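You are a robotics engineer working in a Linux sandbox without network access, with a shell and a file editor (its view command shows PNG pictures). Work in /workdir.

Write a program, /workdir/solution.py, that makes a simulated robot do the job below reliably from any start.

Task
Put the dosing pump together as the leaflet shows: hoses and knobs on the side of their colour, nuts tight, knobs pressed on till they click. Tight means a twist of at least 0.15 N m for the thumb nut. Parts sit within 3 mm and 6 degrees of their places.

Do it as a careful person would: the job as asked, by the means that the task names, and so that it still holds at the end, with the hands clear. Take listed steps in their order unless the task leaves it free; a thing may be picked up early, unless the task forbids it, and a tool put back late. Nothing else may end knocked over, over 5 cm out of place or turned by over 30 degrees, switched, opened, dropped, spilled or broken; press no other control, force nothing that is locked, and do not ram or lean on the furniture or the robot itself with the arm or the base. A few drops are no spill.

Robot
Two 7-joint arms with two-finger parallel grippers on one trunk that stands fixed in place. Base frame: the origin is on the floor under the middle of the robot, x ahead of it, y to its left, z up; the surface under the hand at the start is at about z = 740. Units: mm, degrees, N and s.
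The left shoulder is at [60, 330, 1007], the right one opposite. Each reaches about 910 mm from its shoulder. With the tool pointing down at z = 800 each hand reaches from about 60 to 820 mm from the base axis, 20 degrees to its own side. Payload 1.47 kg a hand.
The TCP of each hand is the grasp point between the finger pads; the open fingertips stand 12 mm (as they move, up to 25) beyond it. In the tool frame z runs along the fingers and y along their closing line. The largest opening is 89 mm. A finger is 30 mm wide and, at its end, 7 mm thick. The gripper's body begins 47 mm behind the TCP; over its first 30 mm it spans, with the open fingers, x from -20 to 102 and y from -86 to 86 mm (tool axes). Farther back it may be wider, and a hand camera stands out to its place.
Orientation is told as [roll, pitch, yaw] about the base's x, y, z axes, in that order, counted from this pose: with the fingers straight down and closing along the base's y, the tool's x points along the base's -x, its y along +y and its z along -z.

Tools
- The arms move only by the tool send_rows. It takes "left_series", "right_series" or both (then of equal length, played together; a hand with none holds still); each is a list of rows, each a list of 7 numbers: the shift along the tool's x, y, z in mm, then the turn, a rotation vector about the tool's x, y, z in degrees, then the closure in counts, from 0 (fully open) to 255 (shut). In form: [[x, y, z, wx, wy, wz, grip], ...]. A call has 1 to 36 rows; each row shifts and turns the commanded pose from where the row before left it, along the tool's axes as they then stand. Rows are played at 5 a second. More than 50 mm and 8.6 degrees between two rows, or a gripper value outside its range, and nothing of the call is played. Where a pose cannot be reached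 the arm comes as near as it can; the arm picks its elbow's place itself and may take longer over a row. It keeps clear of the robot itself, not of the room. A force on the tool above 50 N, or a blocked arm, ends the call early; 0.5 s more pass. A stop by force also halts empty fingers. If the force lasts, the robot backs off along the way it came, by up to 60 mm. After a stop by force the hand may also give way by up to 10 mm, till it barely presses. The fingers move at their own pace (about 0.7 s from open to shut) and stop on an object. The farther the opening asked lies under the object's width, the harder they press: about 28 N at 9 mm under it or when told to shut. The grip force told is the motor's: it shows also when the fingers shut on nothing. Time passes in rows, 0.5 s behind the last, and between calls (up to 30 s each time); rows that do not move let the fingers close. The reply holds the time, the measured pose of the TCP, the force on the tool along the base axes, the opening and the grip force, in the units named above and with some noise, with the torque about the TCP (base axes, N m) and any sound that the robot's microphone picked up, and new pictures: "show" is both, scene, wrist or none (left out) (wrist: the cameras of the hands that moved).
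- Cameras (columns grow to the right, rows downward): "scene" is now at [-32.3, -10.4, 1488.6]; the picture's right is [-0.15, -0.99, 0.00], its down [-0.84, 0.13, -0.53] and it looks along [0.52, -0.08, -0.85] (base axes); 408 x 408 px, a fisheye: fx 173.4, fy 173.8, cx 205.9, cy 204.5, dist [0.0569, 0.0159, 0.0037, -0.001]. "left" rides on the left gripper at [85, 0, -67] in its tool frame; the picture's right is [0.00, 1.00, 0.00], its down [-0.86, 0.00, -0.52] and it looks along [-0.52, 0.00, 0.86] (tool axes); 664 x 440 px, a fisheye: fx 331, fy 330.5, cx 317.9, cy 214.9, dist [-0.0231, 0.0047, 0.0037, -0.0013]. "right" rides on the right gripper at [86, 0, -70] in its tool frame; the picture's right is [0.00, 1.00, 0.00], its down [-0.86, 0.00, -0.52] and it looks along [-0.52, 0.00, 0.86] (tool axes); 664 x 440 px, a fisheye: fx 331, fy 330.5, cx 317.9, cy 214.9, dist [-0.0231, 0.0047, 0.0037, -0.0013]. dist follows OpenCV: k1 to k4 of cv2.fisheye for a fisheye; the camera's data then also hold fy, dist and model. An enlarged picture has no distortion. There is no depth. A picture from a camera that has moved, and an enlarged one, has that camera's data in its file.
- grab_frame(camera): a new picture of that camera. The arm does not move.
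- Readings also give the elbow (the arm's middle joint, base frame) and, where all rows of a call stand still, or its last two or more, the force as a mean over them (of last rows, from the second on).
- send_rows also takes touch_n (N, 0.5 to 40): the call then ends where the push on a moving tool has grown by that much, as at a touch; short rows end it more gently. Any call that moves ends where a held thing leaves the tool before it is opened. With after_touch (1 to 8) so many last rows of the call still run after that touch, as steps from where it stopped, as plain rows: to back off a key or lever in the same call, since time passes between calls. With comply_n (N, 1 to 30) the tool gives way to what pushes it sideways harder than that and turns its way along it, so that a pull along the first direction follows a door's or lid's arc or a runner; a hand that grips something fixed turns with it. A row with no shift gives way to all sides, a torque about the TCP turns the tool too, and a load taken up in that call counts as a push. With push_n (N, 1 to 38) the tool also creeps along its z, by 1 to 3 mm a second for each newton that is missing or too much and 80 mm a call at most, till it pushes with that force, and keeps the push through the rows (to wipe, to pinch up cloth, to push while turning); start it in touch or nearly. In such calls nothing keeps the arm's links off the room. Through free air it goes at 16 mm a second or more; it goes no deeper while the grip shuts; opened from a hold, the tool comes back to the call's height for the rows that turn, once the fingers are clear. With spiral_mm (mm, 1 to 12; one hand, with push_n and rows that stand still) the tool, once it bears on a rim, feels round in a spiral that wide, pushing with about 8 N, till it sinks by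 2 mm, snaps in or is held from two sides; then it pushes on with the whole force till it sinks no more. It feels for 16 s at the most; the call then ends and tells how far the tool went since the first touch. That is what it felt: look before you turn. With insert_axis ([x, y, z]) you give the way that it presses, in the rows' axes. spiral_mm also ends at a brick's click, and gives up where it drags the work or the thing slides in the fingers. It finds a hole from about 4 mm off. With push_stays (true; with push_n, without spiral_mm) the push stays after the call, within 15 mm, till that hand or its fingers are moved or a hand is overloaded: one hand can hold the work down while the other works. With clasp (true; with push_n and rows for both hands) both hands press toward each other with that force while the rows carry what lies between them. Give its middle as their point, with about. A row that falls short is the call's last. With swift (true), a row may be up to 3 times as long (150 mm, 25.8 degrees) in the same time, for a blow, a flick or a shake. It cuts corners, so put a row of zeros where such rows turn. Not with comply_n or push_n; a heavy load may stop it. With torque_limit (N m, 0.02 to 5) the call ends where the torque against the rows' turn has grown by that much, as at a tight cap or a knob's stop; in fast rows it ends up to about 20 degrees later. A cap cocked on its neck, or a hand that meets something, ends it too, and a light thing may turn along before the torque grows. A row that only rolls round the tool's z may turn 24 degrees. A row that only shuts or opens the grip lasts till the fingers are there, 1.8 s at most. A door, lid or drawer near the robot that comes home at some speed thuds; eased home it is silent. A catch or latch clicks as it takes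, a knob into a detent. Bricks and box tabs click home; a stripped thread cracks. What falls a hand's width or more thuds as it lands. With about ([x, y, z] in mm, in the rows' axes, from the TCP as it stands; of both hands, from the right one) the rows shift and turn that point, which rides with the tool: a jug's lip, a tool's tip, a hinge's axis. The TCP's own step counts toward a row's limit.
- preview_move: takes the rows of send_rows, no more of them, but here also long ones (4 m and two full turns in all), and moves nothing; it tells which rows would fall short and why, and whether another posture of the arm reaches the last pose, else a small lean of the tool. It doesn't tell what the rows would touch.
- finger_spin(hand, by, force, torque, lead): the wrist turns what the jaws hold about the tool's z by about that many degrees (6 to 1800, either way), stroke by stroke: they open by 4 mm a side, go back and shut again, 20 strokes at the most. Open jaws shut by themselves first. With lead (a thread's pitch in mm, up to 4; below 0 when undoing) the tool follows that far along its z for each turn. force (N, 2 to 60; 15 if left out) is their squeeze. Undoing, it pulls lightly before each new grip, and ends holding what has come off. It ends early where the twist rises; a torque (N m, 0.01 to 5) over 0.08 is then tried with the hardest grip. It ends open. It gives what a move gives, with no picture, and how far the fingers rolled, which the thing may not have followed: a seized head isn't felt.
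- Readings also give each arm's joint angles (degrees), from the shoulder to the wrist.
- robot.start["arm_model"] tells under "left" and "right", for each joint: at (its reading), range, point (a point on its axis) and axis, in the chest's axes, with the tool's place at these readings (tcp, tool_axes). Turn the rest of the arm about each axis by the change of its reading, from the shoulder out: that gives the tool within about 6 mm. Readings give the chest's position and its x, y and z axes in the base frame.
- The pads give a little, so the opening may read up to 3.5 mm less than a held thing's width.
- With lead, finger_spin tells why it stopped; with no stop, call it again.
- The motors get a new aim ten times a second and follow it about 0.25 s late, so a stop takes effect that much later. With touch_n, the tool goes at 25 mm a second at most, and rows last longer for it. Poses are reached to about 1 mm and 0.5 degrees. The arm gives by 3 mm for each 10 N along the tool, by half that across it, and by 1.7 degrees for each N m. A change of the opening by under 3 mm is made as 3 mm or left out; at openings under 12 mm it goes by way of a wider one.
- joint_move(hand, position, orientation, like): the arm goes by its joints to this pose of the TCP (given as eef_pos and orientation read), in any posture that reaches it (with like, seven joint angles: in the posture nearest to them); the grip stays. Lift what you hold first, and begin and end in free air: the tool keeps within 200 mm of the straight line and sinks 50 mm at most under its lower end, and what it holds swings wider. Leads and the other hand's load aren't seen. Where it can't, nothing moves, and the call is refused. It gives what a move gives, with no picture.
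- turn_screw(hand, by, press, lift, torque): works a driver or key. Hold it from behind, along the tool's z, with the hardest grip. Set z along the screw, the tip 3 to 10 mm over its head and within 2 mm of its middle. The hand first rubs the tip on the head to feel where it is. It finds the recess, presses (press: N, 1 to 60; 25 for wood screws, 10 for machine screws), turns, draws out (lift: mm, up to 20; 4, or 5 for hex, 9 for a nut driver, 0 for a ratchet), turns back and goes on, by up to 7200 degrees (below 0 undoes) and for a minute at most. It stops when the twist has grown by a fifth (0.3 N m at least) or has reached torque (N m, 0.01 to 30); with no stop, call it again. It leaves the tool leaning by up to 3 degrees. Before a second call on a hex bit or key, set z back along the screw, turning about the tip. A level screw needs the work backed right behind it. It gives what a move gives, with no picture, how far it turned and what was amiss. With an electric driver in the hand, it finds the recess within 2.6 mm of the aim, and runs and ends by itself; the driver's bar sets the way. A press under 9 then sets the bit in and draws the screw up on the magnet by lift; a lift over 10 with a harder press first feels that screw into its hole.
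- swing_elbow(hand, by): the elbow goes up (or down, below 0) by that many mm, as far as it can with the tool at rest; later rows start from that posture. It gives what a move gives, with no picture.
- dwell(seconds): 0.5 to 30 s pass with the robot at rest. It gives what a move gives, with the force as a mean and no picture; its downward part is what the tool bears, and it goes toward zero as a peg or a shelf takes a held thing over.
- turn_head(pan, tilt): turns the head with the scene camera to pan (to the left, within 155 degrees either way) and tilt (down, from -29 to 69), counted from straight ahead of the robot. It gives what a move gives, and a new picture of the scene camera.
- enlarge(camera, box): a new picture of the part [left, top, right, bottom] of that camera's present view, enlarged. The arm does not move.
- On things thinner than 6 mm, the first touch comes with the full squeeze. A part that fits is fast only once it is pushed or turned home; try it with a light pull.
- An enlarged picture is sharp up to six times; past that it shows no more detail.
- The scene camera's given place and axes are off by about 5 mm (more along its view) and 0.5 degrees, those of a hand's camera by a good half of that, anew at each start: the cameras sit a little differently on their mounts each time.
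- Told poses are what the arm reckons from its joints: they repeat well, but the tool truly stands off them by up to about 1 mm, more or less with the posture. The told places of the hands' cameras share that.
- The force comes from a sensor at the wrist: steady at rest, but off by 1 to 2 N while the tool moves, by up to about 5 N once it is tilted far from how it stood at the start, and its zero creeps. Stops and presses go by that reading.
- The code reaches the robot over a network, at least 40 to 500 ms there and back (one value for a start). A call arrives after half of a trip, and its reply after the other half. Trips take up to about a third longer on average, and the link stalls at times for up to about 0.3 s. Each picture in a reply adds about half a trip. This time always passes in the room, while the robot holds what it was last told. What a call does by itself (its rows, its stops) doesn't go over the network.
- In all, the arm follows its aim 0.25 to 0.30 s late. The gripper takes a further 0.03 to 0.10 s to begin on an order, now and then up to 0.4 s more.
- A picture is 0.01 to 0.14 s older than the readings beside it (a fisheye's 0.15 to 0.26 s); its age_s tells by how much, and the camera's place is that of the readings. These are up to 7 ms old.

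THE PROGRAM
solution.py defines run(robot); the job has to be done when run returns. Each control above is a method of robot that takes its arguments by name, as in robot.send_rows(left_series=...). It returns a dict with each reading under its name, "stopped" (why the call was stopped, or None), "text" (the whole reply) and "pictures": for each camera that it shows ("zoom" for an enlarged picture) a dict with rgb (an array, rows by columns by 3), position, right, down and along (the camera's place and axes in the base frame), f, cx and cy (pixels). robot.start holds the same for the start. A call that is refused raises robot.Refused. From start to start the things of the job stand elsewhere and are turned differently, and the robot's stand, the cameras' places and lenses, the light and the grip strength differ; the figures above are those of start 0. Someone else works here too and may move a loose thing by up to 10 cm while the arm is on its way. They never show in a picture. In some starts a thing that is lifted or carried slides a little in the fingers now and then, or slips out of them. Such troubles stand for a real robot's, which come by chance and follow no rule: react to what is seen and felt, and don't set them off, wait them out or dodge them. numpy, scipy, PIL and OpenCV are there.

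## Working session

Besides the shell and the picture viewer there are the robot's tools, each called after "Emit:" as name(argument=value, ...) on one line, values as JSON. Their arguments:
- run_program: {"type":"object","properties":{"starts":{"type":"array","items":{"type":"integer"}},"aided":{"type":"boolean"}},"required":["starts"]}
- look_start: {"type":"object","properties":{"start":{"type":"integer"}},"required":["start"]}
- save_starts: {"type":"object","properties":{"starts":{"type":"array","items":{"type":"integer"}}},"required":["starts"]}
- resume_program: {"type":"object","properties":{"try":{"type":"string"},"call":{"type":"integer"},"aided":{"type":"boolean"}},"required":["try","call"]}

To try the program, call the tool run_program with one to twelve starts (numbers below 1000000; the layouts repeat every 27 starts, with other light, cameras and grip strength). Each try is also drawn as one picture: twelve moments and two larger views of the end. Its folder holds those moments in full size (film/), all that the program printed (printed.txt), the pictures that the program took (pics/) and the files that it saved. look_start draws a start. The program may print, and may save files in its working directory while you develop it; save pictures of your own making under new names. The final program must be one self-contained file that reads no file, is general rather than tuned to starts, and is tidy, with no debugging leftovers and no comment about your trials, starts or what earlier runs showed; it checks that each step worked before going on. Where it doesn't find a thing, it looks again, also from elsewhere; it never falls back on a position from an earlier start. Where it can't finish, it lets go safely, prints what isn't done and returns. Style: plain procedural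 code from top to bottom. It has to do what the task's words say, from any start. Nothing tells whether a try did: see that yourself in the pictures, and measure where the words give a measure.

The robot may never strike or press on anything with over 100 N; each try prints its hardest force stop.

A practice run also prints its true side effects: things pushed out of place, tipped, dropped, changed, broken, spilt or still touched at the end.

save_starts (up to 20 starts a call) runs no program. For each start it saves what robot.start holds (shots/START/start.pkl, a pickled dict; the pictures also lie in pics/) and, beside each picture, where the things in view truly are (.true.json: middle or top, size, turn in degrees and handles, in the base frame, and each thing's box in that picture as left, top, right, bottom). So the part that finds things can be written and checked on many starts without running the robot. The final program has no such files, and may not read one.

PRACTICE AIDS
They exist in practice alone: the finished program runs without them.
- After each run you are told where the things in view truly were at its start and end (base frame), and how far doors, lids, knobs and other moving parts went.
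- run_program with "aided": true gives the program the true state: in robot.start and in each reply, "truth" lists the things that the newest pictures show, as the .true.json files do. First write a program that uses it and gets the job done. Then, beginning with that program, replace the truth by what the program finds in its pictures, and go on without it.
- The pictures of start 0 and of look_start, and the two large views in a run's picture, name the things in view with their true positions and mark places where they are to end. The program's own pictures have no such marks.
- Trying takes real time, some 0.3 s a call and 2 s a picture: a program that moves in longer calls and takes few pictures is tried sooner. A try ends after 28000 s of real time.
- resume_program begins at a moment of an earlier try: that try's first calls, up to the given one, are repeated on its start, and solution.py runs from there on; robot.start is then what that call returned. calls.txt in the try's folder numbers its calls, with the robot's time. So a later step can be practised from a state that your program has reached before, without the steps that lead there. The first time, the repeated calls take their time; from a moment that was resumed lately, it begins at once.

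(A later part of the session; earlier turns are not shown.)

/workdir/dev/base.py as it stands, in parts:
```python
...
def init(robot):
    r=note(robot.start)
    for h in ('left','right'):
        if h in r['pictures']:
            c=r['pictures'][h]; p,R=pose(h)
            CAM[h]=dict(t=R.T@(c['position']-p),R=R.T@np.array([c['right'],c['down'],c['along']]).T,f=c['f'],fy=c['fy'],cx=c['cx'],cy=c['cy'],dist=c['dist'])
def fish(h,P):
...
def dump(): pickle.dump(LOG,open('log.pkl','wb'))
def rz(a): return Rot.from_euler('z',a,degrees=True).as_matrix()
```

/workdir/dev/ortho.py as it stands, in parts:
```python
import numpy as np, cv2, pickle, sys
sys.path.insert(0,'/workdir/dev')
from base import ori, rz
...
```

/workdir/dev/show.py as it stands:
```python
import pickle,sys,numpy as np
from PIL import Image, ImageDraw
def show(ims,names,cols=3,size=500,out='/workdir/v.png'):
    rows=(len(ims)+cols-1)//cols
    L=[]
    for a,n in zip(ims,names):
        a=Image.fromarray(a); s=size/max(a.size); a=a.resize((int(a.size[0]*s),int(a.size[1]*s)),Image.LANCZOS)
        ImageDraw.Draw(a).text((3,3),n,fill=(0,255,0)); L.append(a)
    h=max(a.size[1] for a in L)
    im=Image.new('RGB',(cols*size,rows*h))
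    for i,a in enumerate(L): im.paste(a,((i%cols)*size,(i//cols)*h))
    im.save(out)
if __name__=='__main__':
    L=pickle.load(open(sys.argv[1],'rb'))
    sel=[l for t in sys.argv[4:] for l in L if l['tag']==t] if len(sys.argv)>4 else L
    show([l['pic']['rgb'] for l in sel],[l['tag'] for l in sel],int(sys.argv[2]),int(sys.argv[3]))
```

View /workdir/v.png

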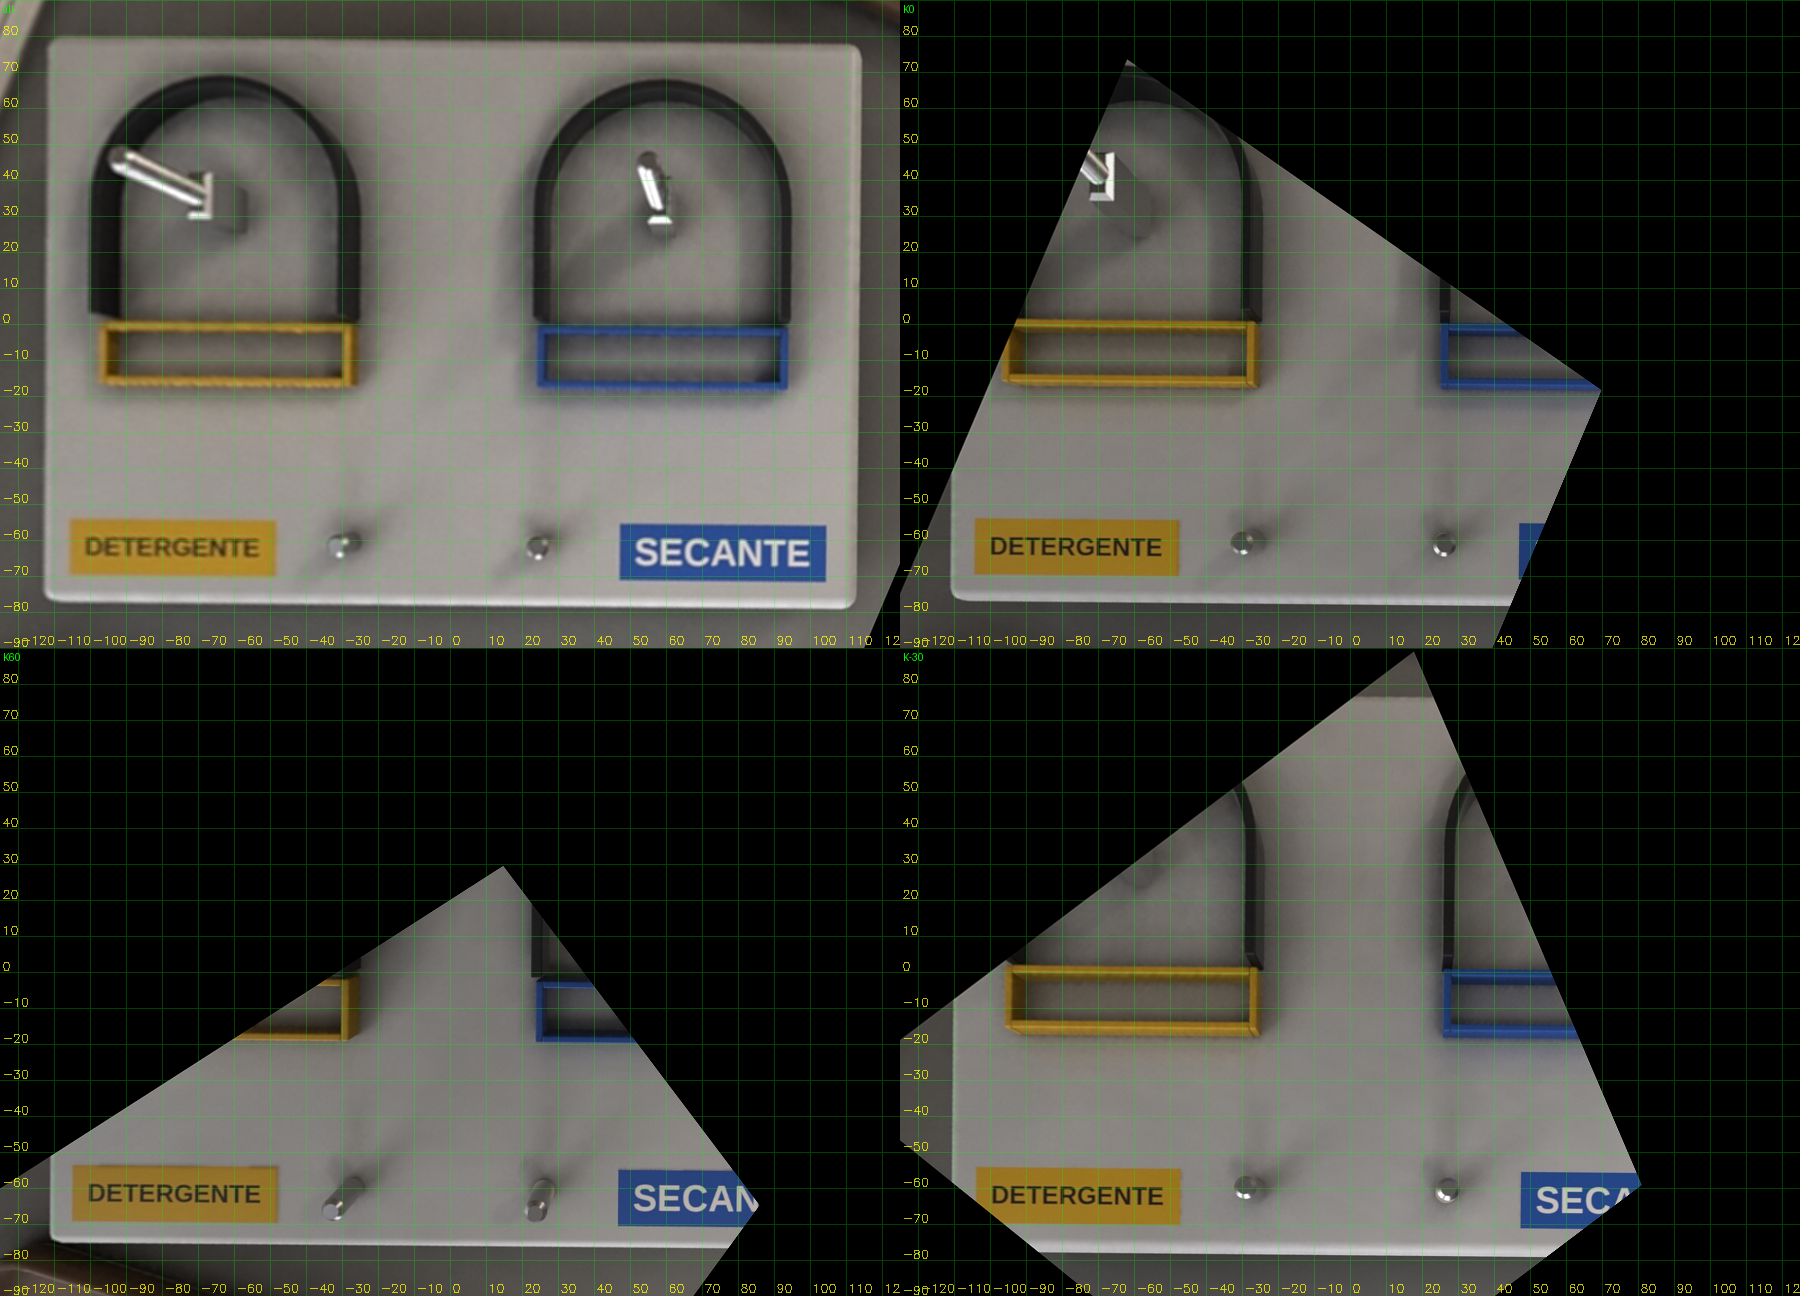

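```bash
cd /workdir; cat > dev/fit0.py <<'E'
# offline parametric outline fitter
import numpy as np, cv2, pickle, sys
sys.path.insert(0,'/workdir/dev')
from base import ori, rz, Rot
from show import show
from scipy.optimize import least_squares
from scipy.ndimage import map_coordinates, gaussian_filter1d
def box(x0,x1,y0,y1,z0,z1): return np.array([[x,y,z] for x in(x0,x1) for y in(y0,y1) for z in(z0,z1)],float)
def lathe(prof,x=0,y=0,n=48):
    a=np.arange(n)*2*np.pi/n
    return np.vstack([np.c_[x+r*np.cos(a),y+r*np.sin(a),np.full(n,z)] for r,z in prof])
def feat(rgb,kind):
    f=rgb.astype(np.float32); R,G,B=f[...,0],f[...,1],f[...,2]
    return {'blue':lambda:B-R,'yellow':lambda:R-B,'dark':lambda:-(R+G+B)/3,'light':lambda:(R+G+B)/3,'red':lambda:R-2*G+0*B,'cool':lambda:B-0.6*R}[kind]()
def pj(v,P,he=None):
    pic=v['pic']; R=np.array([pic['right'],pic['down'],pic['along']]).T; C=pic['position']
    if he is not None:
        C=C+R@he[:3]; R=R@Rot.from_rotvec(he[3:],degrees=True).as_matrix()
    q=(P-C)@R
    return np.stack([pic['cx']+pic['f']*q[...,0]/q[...,2],pic['cy']+pic['f']*q[...,1]/q[...,2]],-1)
def outline(v,solids,he,gap=5):
    U=[pj(v,s[0],he) for s in solids]; H=[cv2.convexHull(u.astype(np.float32),returnPoints=False)[:,0] for u in U]
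    off=np.cumsum([0]+[len(s[0]) for s in solids]); out=[]; h,w=v['pic']['rgb'].shape[:2]
    for k,(s,u,hi) in enumerate(zip(solids,U,H)):
        if s[1] is None: continue
        a=u[hi]; b=np.roll(a,-1,0); l=np.linalg.norm(b-a,axis=1); c=np.r_[0,np.cumsum(l)]
        d=np.arange(gap/2,c[-1],gap); e=np.searchsorted(c,d,'right')-1; t=(d-c[e])/l[e]
        p=a[e]+t[:,None]*(b-a)[e]; n=np.c_[(b-a)[e,1],-(b-a)[e,0]]/l[e,None]
        if ((p-a.mean(0))*n).sum()<0: n=-n
        ok=(p[:,0]>8)&(p[:,0]<w-8)&(p[:,1]>8)&(p[:,1]<h-8)
        ok&=(l[e]<2*gap)|((t*l[e]>3)&((1-t)*l[e]>3))
        for j,(s2,u2,h2) in enumerate(zip(solids,U,H)):
            if j==k or s2[2]<s[2] or not ok.any(): continue
            a2=u2[h2]; d2=np.roll(a2,-1,0)-a2; n2=np.c_[d2[:,1],-d2[:,0]]; n2/=np.linalg.norm(n2,axis=1)[:,None]+1e-9
            if ((a2-a2.mean(0))*n2).sum()<0: n2=-n2
            ok&=(((p+3*n)@n2.T-(a2*n2).sum(1)).max(1)>0.5)
        if ok.any(): out.append((s[1],off[k]+hi[e][ok],off[k]+np.roll(hi,-1)[e][ok],t[ok],p[ok],n[ok]))
    return out
def edges(v,kind,p,n,rng):
    F=v.setdefault('F',{})
    if kind not in F: F[kind]=cv2.GaussianBlur(feat(v['pic']['rgb'],kind if kind!='any' else 'light'),(0,0),1.0)
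    s=np.arange(-rng-1,rng+1.01,.5); q=p[:,None]+s[None,:,None]*n[:,None]
    pr=map_coordinates(F[kind],[q[...,1],q[...,0]],order=1,mode='nearest')
    g=-gaussian_filter1d(pr,1.5,axis=1,order=1,mode='nearest')*2
    if kind=='any': g=abs(g)
    i=g[:,1:-1].argmax(1)+1; r=np.arange(len(i)); a,b,c=g[r,i-1],g[r,i],g[r,i+1]
    d=s[i]+.5*np.clip(.5*(a-c)/np.minimum(a-2*b+c,-1e-6),-1,1)
    return d,(b>v.get('thr',1.0))&(abs(d)<rng)
def solve(views,model,x0,sig,ranges=(20,10,5,3,3),hefun=lambda x,i:None):
    names=list(x0); z0=np.array([x0[k] for k in names],float); free=[i for i,k in enumerate(names) if sig.get(k,0)>0]
    sg=np.array([sig[names[i]] for i in free]); z=z0.copy()
    def D(y): w=z0.copy(); w[free]=y; return dict(zip(names,w))
    y=z0[free]
    for rng in ranges:
        x=D(y); obs=[]
        for i,v in enumerate(views):
            rows=[]
            for kind,a,b,t,p,n in outline(v,model(x,i),hefun(x,i)):
                d,ok=edges(v,kind,p,n,rng); rows.append((a[ok],b[ok],t[ok],(p+d[:,None]*n)[ok],n[ok]))
            obs.append([np.concatenate(c) for c in zip(*rows)])
        def res(y,split=False):
            x=D(y); o=[]
            for i,(v,(a,b,t,p,n)) in enumerate(zip(views,obs)):
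                V=np.vstack([s[0] for s in model(x,i)]); he=hefun(x,i)
                o.append(((pj(v,V[a],he)*(1-t[:,None])+pj(v,V[b],he)*t[:,None]-p)*n).sum(1))
            return o if split else np.concatenate(o+[(y-z0[free])/sg*.3])
        y=least_squares(res,y,loss='cauchy',f_scale=max(.5,rng/6),max_nfev=12,x_scale='jac').x
    print('med px',[round(float(np.median(abs(r))),2) for r in res(y,True)])
    return D(y),obs
def draw(v,solids,he,obs=None,gain=1.,up=1):
    im=np.clip(v['pic']['rgb']*gain,0,255).astype(np.uint8)
    for s in solids:
        u=pj(v,s[0],he); h=cv2.convexHull(u.astype(np.float32))[:,0]
        cv2.polylines(im,[(h*16).astype(np.int32)],True,(0,255,0) if s[1] else (255,0,255),1,cv2.LINE_AA,4)
    if obs is not None:
        for p in obs[3]: im[int(round(np.clip(p[1],0,im.shape[0]-1))),int(round(np.clip(p[0],0,im.shape[1]-1)))]=(255,0,0)
    return im
def put(solids,x,y,z,yaw): return [(s[0]@rz(yaw).T+[x,y,z],)+tuple(s[1:]) for s in solids]
def fmt(x,keys=None): return ' '.join(f'{k}={v:.2f}' for k,v in x.items() if keys is None or k in keys)
E
cat > dev/f1.py <<'E'
from fit0 import *
L=pickle.load(open('/workdir/runs/006_start0/log.pkl','rb'))
tags=['all','B0','Y0','K0','Bs0','B60','Bs60','Ks60','B120','B-30','Y-30','K-30','Bs-30','Y60']
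V=[l for t in tags for l in L if l['tag']==t]
def pump(x):
    S=[]
    for s,c in ((-1,'yellow'),(1,'blue')):
        hx=s*x['hx']; hy=x['hy']
        S.append((box(s*x['l0'],s*x['l1'],x['ly0'],x['ly1'],0,0),c,0))
        a,y0,y1,t,h=x['fa'],x['fy0'],x['fy1'],x['ft'],x['fh']
        S+=[(box(hx-a,hx+a,y0,y0+t,0,h),c,0),(box(hx-a,hx+a,y1-t,y1,0,h),c,0),(box(hx-a,hx-a+t,y0,y1,0,h),c,0),(box(hx+a-t,hx+a,y0,y1,0,h),c,0)]
        ri,ro,rh=x['ri'],x['ro'],x['rh']
        S+=[(box(hx-ro,hx-ri,x['ry'],hy,0,rh),'dark',0),(box(hx+ri,hx+ro,x['ry'],hy,0,rh),'dark',0)]
        A=np.linspace(0,np.pi,17)
        for k in range(16): S.append((np.array([[hx+r*np.cos(q),hy+r*np.sin(q),z] for r in(ri,ro) for q in A[k:k+2] for z in(0,rh)]),'dark',0))
        S.append((lathe([(x['sr'],x['kh']+3),(x['sr'],x['sh']-1),(x['sr']-1,x['sh'])],hx,hy,16),None,1))
        S.append((box(hx-3,hx+3,hy-6,hy+6,0,x['kh']),None,1))
        S.append((lathe([(3,0),(3,x['nh']-1),(2,x['nh'])],s*x['nx'],x['ny'],16),None,1))
    return S
x0=dict(x=592,y=54,z=786,yaw=-157.4,hx=60,hy=32,l0=48,l1=106,ly0=-71,ly1=-55,fa=34.5,fy0=-17,fy1=1,ft=2,fh=6,ri=31,ro=35,rh=9,ry=2,sr=3,kh=22,sh=58,nh=12,nx=27,ny=-62,h0=0,h1=0,h2=0,h3=0,h4=0,h5=0)
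for i in range(len(V)):
    for a in 'xyzw': x0[f'{a}{i}']=0
cache={}
geo=list(x0)[4:25]
def model(x,i):
    key=tuple(x[k] for k in geo)
    if key not in cache: cache.clear(); cache[key]=pump(x)
    return put(cache[key],x['x']+x[f'x{i}'],x['y']+x[f'y{i}'],x['z']+x[f'z{i}'],x['yaw']+x[f'w{i}'])
he=lambda x,i:np.array([x[f'h{k}'] for k in range(6)])
sig=dict(x=5,y=5,z=5,yaw=2,h0=3,h1=3,h2=3,h3=.3,h4=.3,h5=.3)
x,obs=solve(V,model,x0,sig,(20,10),he); print(fmt(x,sig))
sig.update({k:2 for k in 'hx hy l0 l1 ly0 ly1 fa fy0 fy1 ft fh ri ro rh ry'.split()}); sig['hy']=0
x,obs=solve(V,model,x,sig,(12,8,4,3),he); print(fmt(x,sig))
s2=dict(sig); s2.update({f'{a}{i}':(.05 if a!='w' else .01) for i in range(len(V)) for a in 'xyzw'})
x,obs=solve(V,model,x,s2,(3,),he); print(fmt(x,s2))
pickle.dump(x,open('/workdir/dev/x1.pkl','wb'))
show([draw(V[i],model(x,i),he(x,i),obs[i]) for i in (1,2,4,6,7,12)],[tags[i] for i in (1,2,4,6,7,12)],3,664)
E
cd dev; time python3 f1.py
```

```text
med px [1.41, 1.69, 2.86, 3.02, 2.07, 2.9, 2.37, 0.25, 2.35, 2.65, 2.57, 2.55, 2.69, 2.79]
x=590.80 y=55.52 z=739.42 yaw=-157.40 h0=-1.23 h1=-26.01 h2=40.39 h3=-0.06 h4=0.54 h5=0.14
med px [0.95, 0.39, 0.84, 1.04, 0.36, 2.08, 0.42, 0.06, 0.35, 0.67, 0.82, 0.29, 1.76, 1.33]
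x=590.40 y=55.76 z=766.49 yaw=-157.20 hx=59.93 hy=32.00 l0=48.18 l1=106.10 ly0=-69.56 ly1=-53.75 fa=34.15 fy0=-16.15 fy1=0.31 ft=1.54 fh=6.06 ri=31.99 ro=34.89 rh=9.24 ry=2.37 h0=-0.16 h1=-12.85 h2=17.39 h3=-0.25 h4=0.31 h5=-0.20
med px [0.24, 0.23, 0.21, 0.12, 0.21, 0.19, 0.16, 0.04, 0.22, 0.26, 0.35, 0.09, 1.21, 0.17]
x=590.36 y=55.66 z=766.21 yaw=-157.18 hx=59.85 hy=32.00 l0=47.96 l1=105.72 ly0=-69.73 ly1=-53.90 fa=34.25 fy0=-16.36 fy1=0.24 ft=1.67 fh=5.76 ri=32.05 ro=34.81 rh=9.53 ry=2.27 h0=-0.12 h1=-12.62 h2=17.61 h3=-0.09 h4=0.30 h5=-0.22 x0=0.39 y0=0.57 z0=1.02 w0=-0.00 x1=-0.20 y1=-0.09 z1=-0.03 w1=-0.00 x2=-0.18 y2=-0.02 z2=-0.29 w2=0.01 x3=0.31 y3=-0.21 z3=0.08 w3=-0.03 x4=0.11 y4=0.03 z4=-0.57 w4=-0.01 x5=-0.74 y5=-0.05 z5=-0.36 w5=-0.01 x6=-0.22 y6=-0.17 z6=0.01 w6=0.02 x7=0.34 y7=-0.37 z7=0.00 w7=0.11 x8=-0.01 y8=-0.06 z8=-0.13 w8=0.01 x9=-0.12 y9=0.28 z9=-0.04 w9=0.01 x10=0.08 y10=0.37 z10=-0.29 w10=0.07 x11=0.24 y11=0.13 z11=0.12 w11=-0.03 x12=-0.38 y12=0.02 z12=-0.13 w12=0.29 x13=0.33 y13=-0.39 z13=0.04 w13=0.00
real	0m25.581s
user	0m32.316s
sys	0m0.315s
```

View /workdir/v.png

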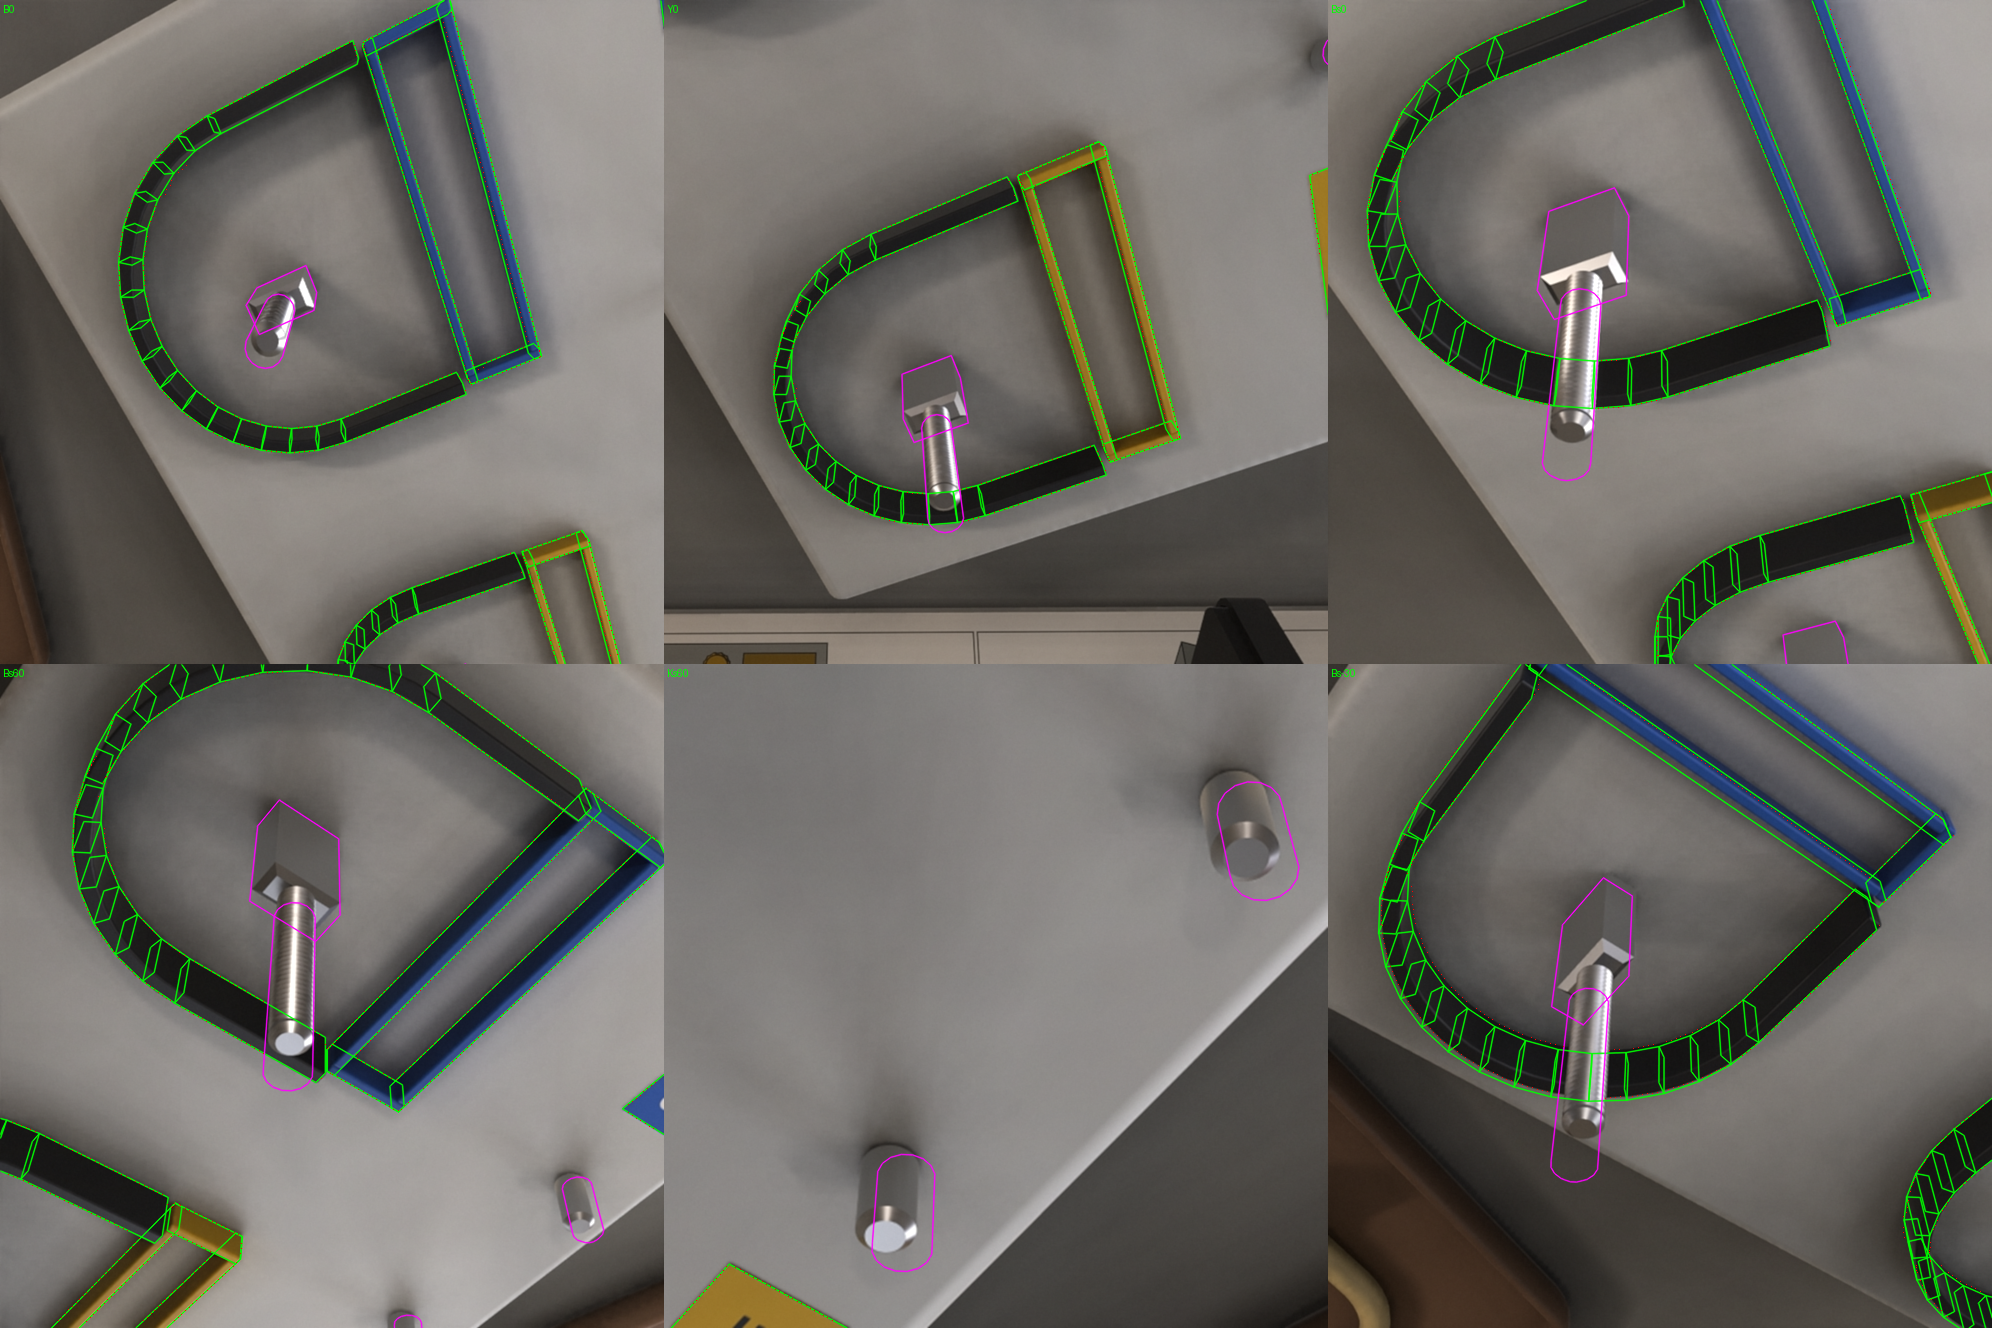

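```bash
cd /workdir/dev; cat > f2.py <<'E'
exec(open('f1.py').read().split("sig=dict(x=5")[0].replace(",hx,hy,16),None,1))",",hx,hy,24),'any',1))").replace("x['ny'],16),None,1))","x['ny'],24),'any',1))").replace("lathe([(3,0),(3,x['nh']-1),(2,x['nh'])]","lathe([(x['nr'],0),(x['nr'],x['nh']-1),(x['nr']-1,x['nh'])]").replace("geo=list(x0)[4:25]","geo=list(x0)[4:25]+['nr']").replace("tags=['all',","tags=['Ks0','Ks-30','all',"))
V=[v for v in V if v['tag'] not in('Ks0','Ks-30','Ks60')]
x=dict(x0); x.update({k:v for k,v in pickle.load(open('x1.pkl','rb')).items() if k in list(x0)[:31]})
x.update(z=790,h1=-.3,h2=-2.7,sh=54,kh=18,nh=11,nx=27,ny=-61,nr=3,hx=60)
sig={f'h{k}':3 if k<3 else .3 for k in range(6)}; sig.update(x=3,y=3,yaw=1)
x,obs=solve(V,model,x,sig,(15,8),he); print(fmt(x,sig))
s2={f'{a}{i}':(.5 if a!='w' else .1) for i in range(len(V)) for a in 'xyzw'}
x,obs=solve(V,model,x,s2,(8,4),he)
s2.update({k:2 for k in 'l0 l1 ly0 ly1 fa fy0 fy1 ft fh ri ro rh ry sr sh nh nx ny nr'.split()}); s2.update(h3=.3,h4=.3,h5=.3)
x,obs=solve(V,model,x,s2,(8,4,3),he); print(fmt(x,s2))
pickle.dump(x,open('/workdir/dev/x2.pkl','wb'))
ii=[i for i,v in enumerate(V) if v['tag'] in('K0','Bs0','Bs-30','K-30','Y60','Bs60')]
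show([draw(V[i],model(x,i),he(x,i),obs[i])[::1] for i in ii],[V[i]['tag'] for i in ii],3,600)
E
time python3 f2.py
```

```text
med px [0.8, 0.62, 1.18, 1.54, 0.82, 3.2, 0.47, 0.5, 0.78, 1.17, 0.75, 2.63, 1.07]
x=590.52 y=55.75 yaw=-157.29 h0=-0.11 h1=-0.44 h2=-2.79 h3=-0.21 h4=0.29 h5=-0.15
med px [0.3, 0.31, 0.21, 0.26, 0.32, 0.36, 0.3, 0.34, 0.43, 0.47, 0.21, 0.32, 0.27]
med px [0.24, 0.25, 0.21, 0.11, 0.22, 0.17, 0.18, 0.24, 0.23, 0.31, 0.08, 0.17, 0.17]
l0=48.04 l1=105.93 ly0=-70.04 ly1=-54.17 fa=34.38 fy0=-16.53 fy1=0.21 ft=1.75 fh=5.67 ri=32.12 ro=34.94 rh=9.51 ry=2.17 sr=2.81 sh=51.93 nh=10.74 nx=26.97 ny=-60.08 h3=-0.03 h4=0.31 h5=-0.13 x0=0.16 y0=0.56 z0=0.05 w0=0.03 x1=-0.36 y1=-0.06 z1=-0.58 w1=0.03 x2=-0.61 y2=-0.05 z2=-0.90 w2=0.07 x3=-0.08 y3=-0.43 z3=-0.54 w3=0.01 x4=0.06 y4=-0.07 z4=-1.15 w4=0.01 x5=-1.00 y5=-0.32 z5=-0.94 w5=0.02 x6=-0.15 y6=-0.25 z6=-0.61 w6=0.02 x7=-0.11 y7=-0.38 z7=-0.72 w7=0.06 x8=-0.26 y8=0.42 z8=-0.59 w8=0.06 x9=-0.34 y9=0.53 z9=-0.76 w9=0.07 x10=-0.02 y10=0.03 z10=-0.47 w10=0.01 x11=-0.85 y11=0.89 z11=-0.48 w11=0.14 x12=0.11 y12=-0.61 z12=-0.65 w12=0.02 nr=3.02
real	0m40.494s
user	0m49.182s
sys	0m0.362s
```

View /workdir/v.png

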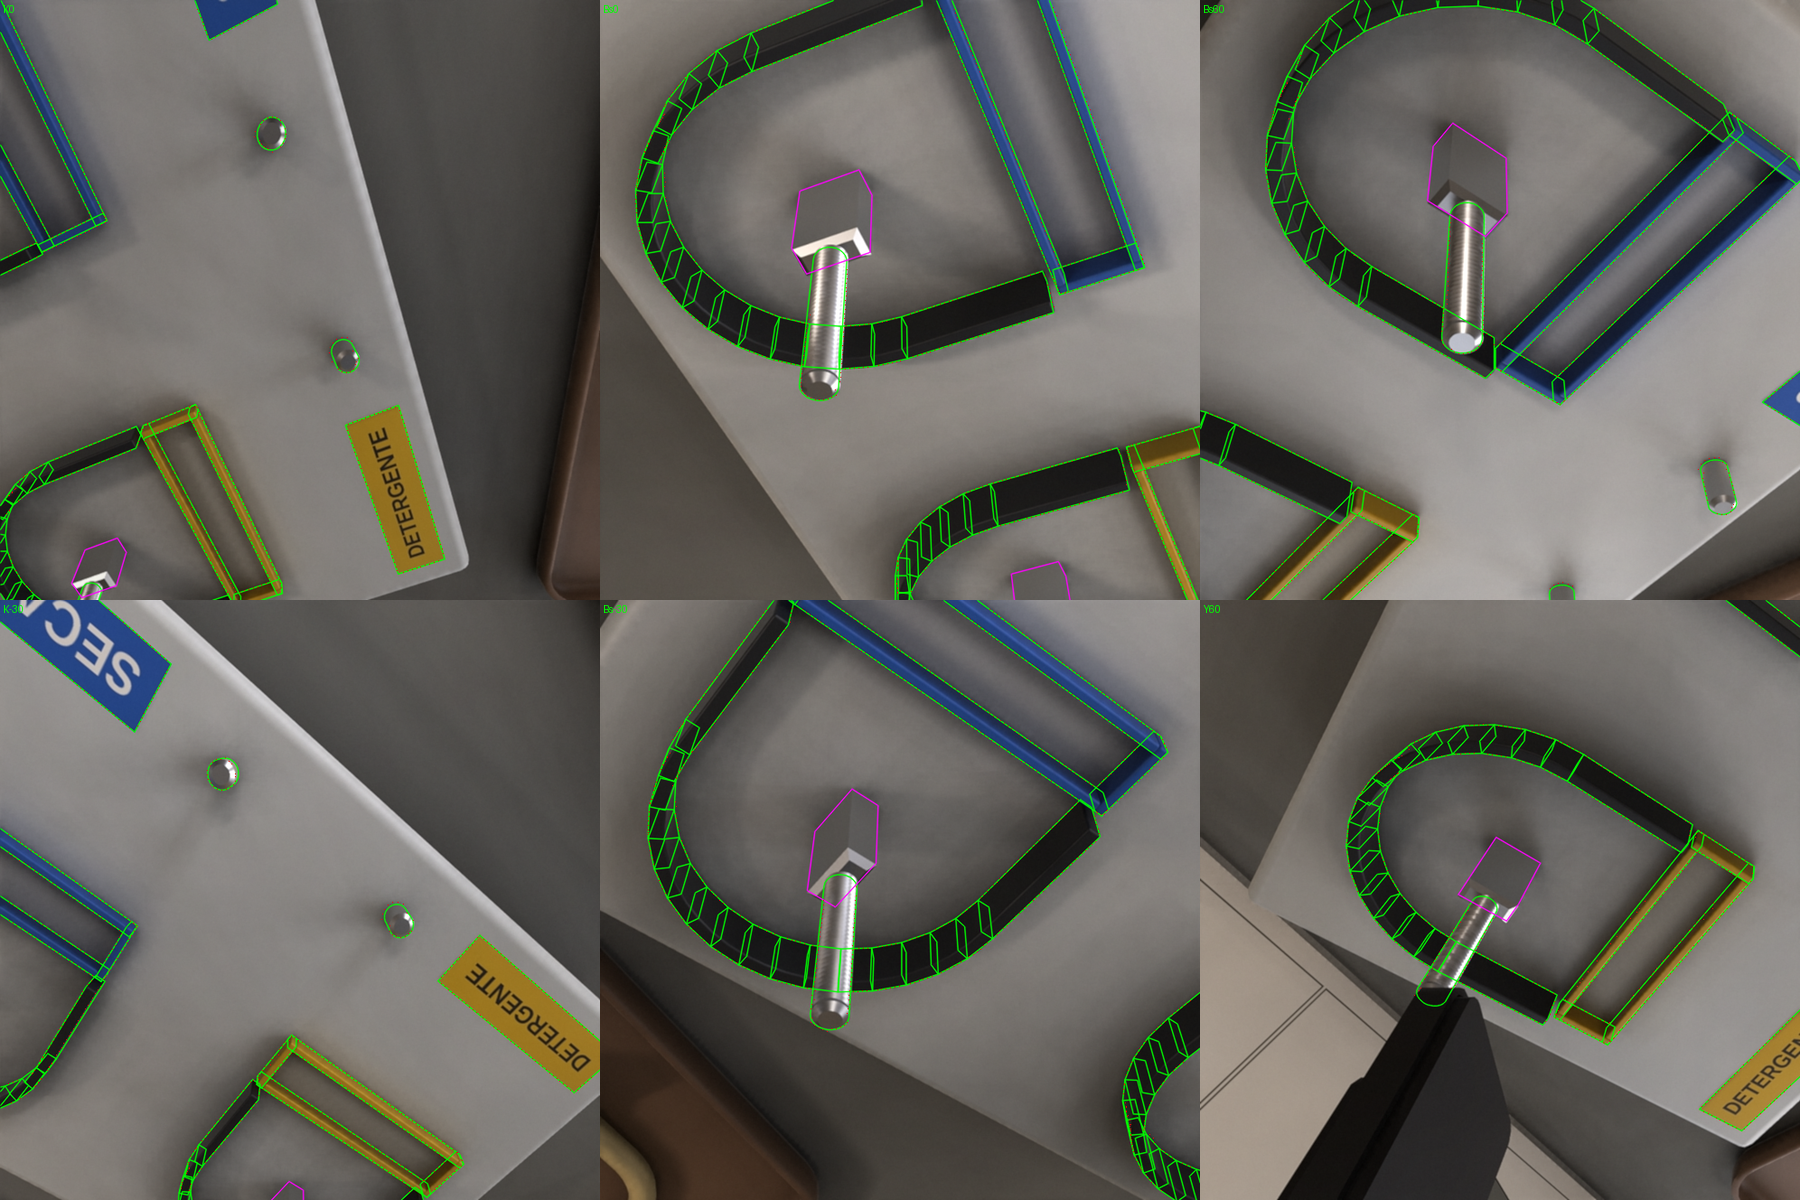

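```bash
cd /workdir/dev; cat > f3.py <<'E'
from fit0 import *
L=pickle.load(open('/workdir/runs/006_start0/log.pkl','rb'))
X=pickle.load(open('x2.pkl','rb'))
H=np.array([X[f'h{k}'] for k in range(6)]); H[1:3]+=2.6*np.array([.517,-.856])
he=lambda x,i:H
ims=[];names=[]
def do(name,geo,fun,pose,fixed=(),rng=(25,15,8,4,3)):
    V=[l for l in L if l['tag'].startswith(name)]
    x=dict(zip(('x','y','z','yaw'),pose)); x.update(geo)
    for i in range(len(V)): x.update({f'x{i}':0,f'y{i}':0,f'z{i}':0})
    model=lambda x,i:put(fun(x),x['x']+x[f'x{i}'],x['y']+x[f'y{i}'],x['z']+x[f'z{i}'],x['yaw'])
    s={k:3 for k in('x','y','yaw')}; s['z']=.5
    s.update({f'{a}{i}':.03 for i in range(len(V)) for a in 'xyz'})
    x,obs=solve(V,model,x,s,rng[:2],he)
    s.update({k:1 for k in geo if k not in fixed})
    x,obs=solve(V,model,x,s,rng[1:],he); print(name,fmt(x,s))
    for i,v in enumerate(V): ims.append(draw(v,model(x,i),H,obs[i],gain=1.6)); names.append(v['tag'])
def rotor(x):
    S=[(lathe([(x['r'],0),(x['r'],x['d'])]),'red',0),(box(-x['a'],x['a'],-x['b'],x['b'],x['d'],x['h']),'red',0),(box(-x['sa'],x['sa'],-x['sb'],x['sb'],x['h'],x['h']),'dark',1)]
    for s in(-1,1): S+=[(lathe([(x['pr'],x['d']),(x['pr'],x['ph']-1)],s*x['px'],0),None,0),(lathe([(x['pr'],x['ph']-1),(x['pr']-1,x['ph'])],s*x['px'],0),'cool',1)]
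    return S
do('rotor',dict(r=21.5,d=3,a=6,b=9,h=24,sa=3.3,sb=6.3,pr=2.5,ph=19,px=14),rotor,(515,-150,744,-90))
do('roller',dict(r=7.5,h=18,hr=2.8),lambda x:[(lathe([(x['r'],0),(x['r'],x['h']-.5),(x['r']-.5,x['h'])]),'light',0),(lathe([(x['hr'],x['h']-1.2)]),'dark',1)],(495,-215,744,0))
do('nut',dict(r=12,h=13,hr=3),lambda x:[(lathe([(x['r'],0),(x['r'],x['h']-.5),(x['r']-.5,x['h'])]),'cool',0),(lathe([(x['hr'],x['h']-.5)]),'dark',1)],(500,-265,744,0))
do('knob',dict(r=10.5,h=18),lambda x:[(lathe([(x['r'],0),(x['r'],x['h']-1.5),(x['r']-1.5,x['h'])]),'blue',0)],(535,-315,744,0))
do('hose',dict(a=32.3,b=6.3,h=24),lambda x:[(box(-x['a'],x['a'],-x['b'],x['b'],0,x['h']),'blue',0)]+[(box(s*24-4,s*24+4,-20,-6,8,17),None,0) for s in(-1,1)],(606,-165,744,-90))
def cover(x):
    A=np.linspace(0,np.pi,33); o=np.vstack([np.c_[x['r']*np.cos(A),x['r']*np.sin(A)],[[-x['r'],x['y0_']],[x['r'],x['y0_']]]])
    return [(np.vstack([np.c_[o,np.full(len(o),z)] for z in(x['h']-2,x['h'])]),'cool',0),(lathe([(x['br'],x['h']),(x['br'],x['bh'])]),'dark',1)]
do('cover',dict(r=39,y0_=-29,h=30,br=9,bh=42),cover,(630,-280,744,-90))
show(ims,names,4,450)
E
time python3 f3.py
```

```text
med px [0.43, 0.81, 0.99]
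med px [0.17, 0.18, 0.23]
rotor x=514.29 y=-150.18 z=743.75 yaw=-89.94 r=21.53 d=3.06 a=5.98 b=8.95 h=23.78 sa=3.37 sb=6.40 pr=2.54 ph=17.96 px=14.03 x0=-0.14 y0=0.12 z0=-0.00 x1=0.19 y1=-0.07 z1=0.08 x2=-0.00 y2=-0.03 z2=-0.06
med px [0.67, 0.77]
med px [0.1, 0.2]
roller x=494.02 y=-214.81 z=743.83 yaw=-2.11 r=7.54 h=17.72 hr=2.95 x0=-0.20 y0=-0.22 z0=0.09 x1=0.20 y1=0.22 z1=0.41
med px [3.02, 2.02]
med px [0.23, 0.41]
nut x=501.36 y=-265.46 z=741.74 yaw=1.63 r=12.01 h=12.81 hr=3.31 x0=-2.12 y0=0.23 z0=0.01 x1=0.03 y1=-0.28 z1=-0.02
med px [1.52, 1.72]
med px [0.23, 0.42]
knob x=534.38 y=-314.84 z=742.70 yaw=-5.00 r=11.04 h=16.36 x0=-0.04 y0=-0.05 z0=-5.94 x1=1.51 y1=0.04 z1=-0.10
med px [0.16, 0.61, 0.99]
med px [0.09, 0.08, 0.13]
hose x=605.02 y=-165.31 z=741.42 yaw=-89.98 a=32.83 b=6.20 h=22.30 x0=-2.23 y0=-0.06 z0=-0.39 x1=1.14 y1=0.03 z1=-0.08 x2=0.01 y2=2.20 z2=-0.89
med px [0.37, 0.81, 0.67]
med px [0.08, 0.19, 0.44]
cover x=628.69 y=-279.83 z=743.13 yaw=-89.96 r=38.77 y0_=-29.33 h=30.14 br=9.90 bh=42.62 x0=0.03 y0=0.23 z0=0.24 x1=-0.50 y1=-0.21 z1=0.58 x2=1.22 y2=-0.13 z2=-1.25
real	0m5.188s
user	0m6.758s
sys	0m0.149s
```

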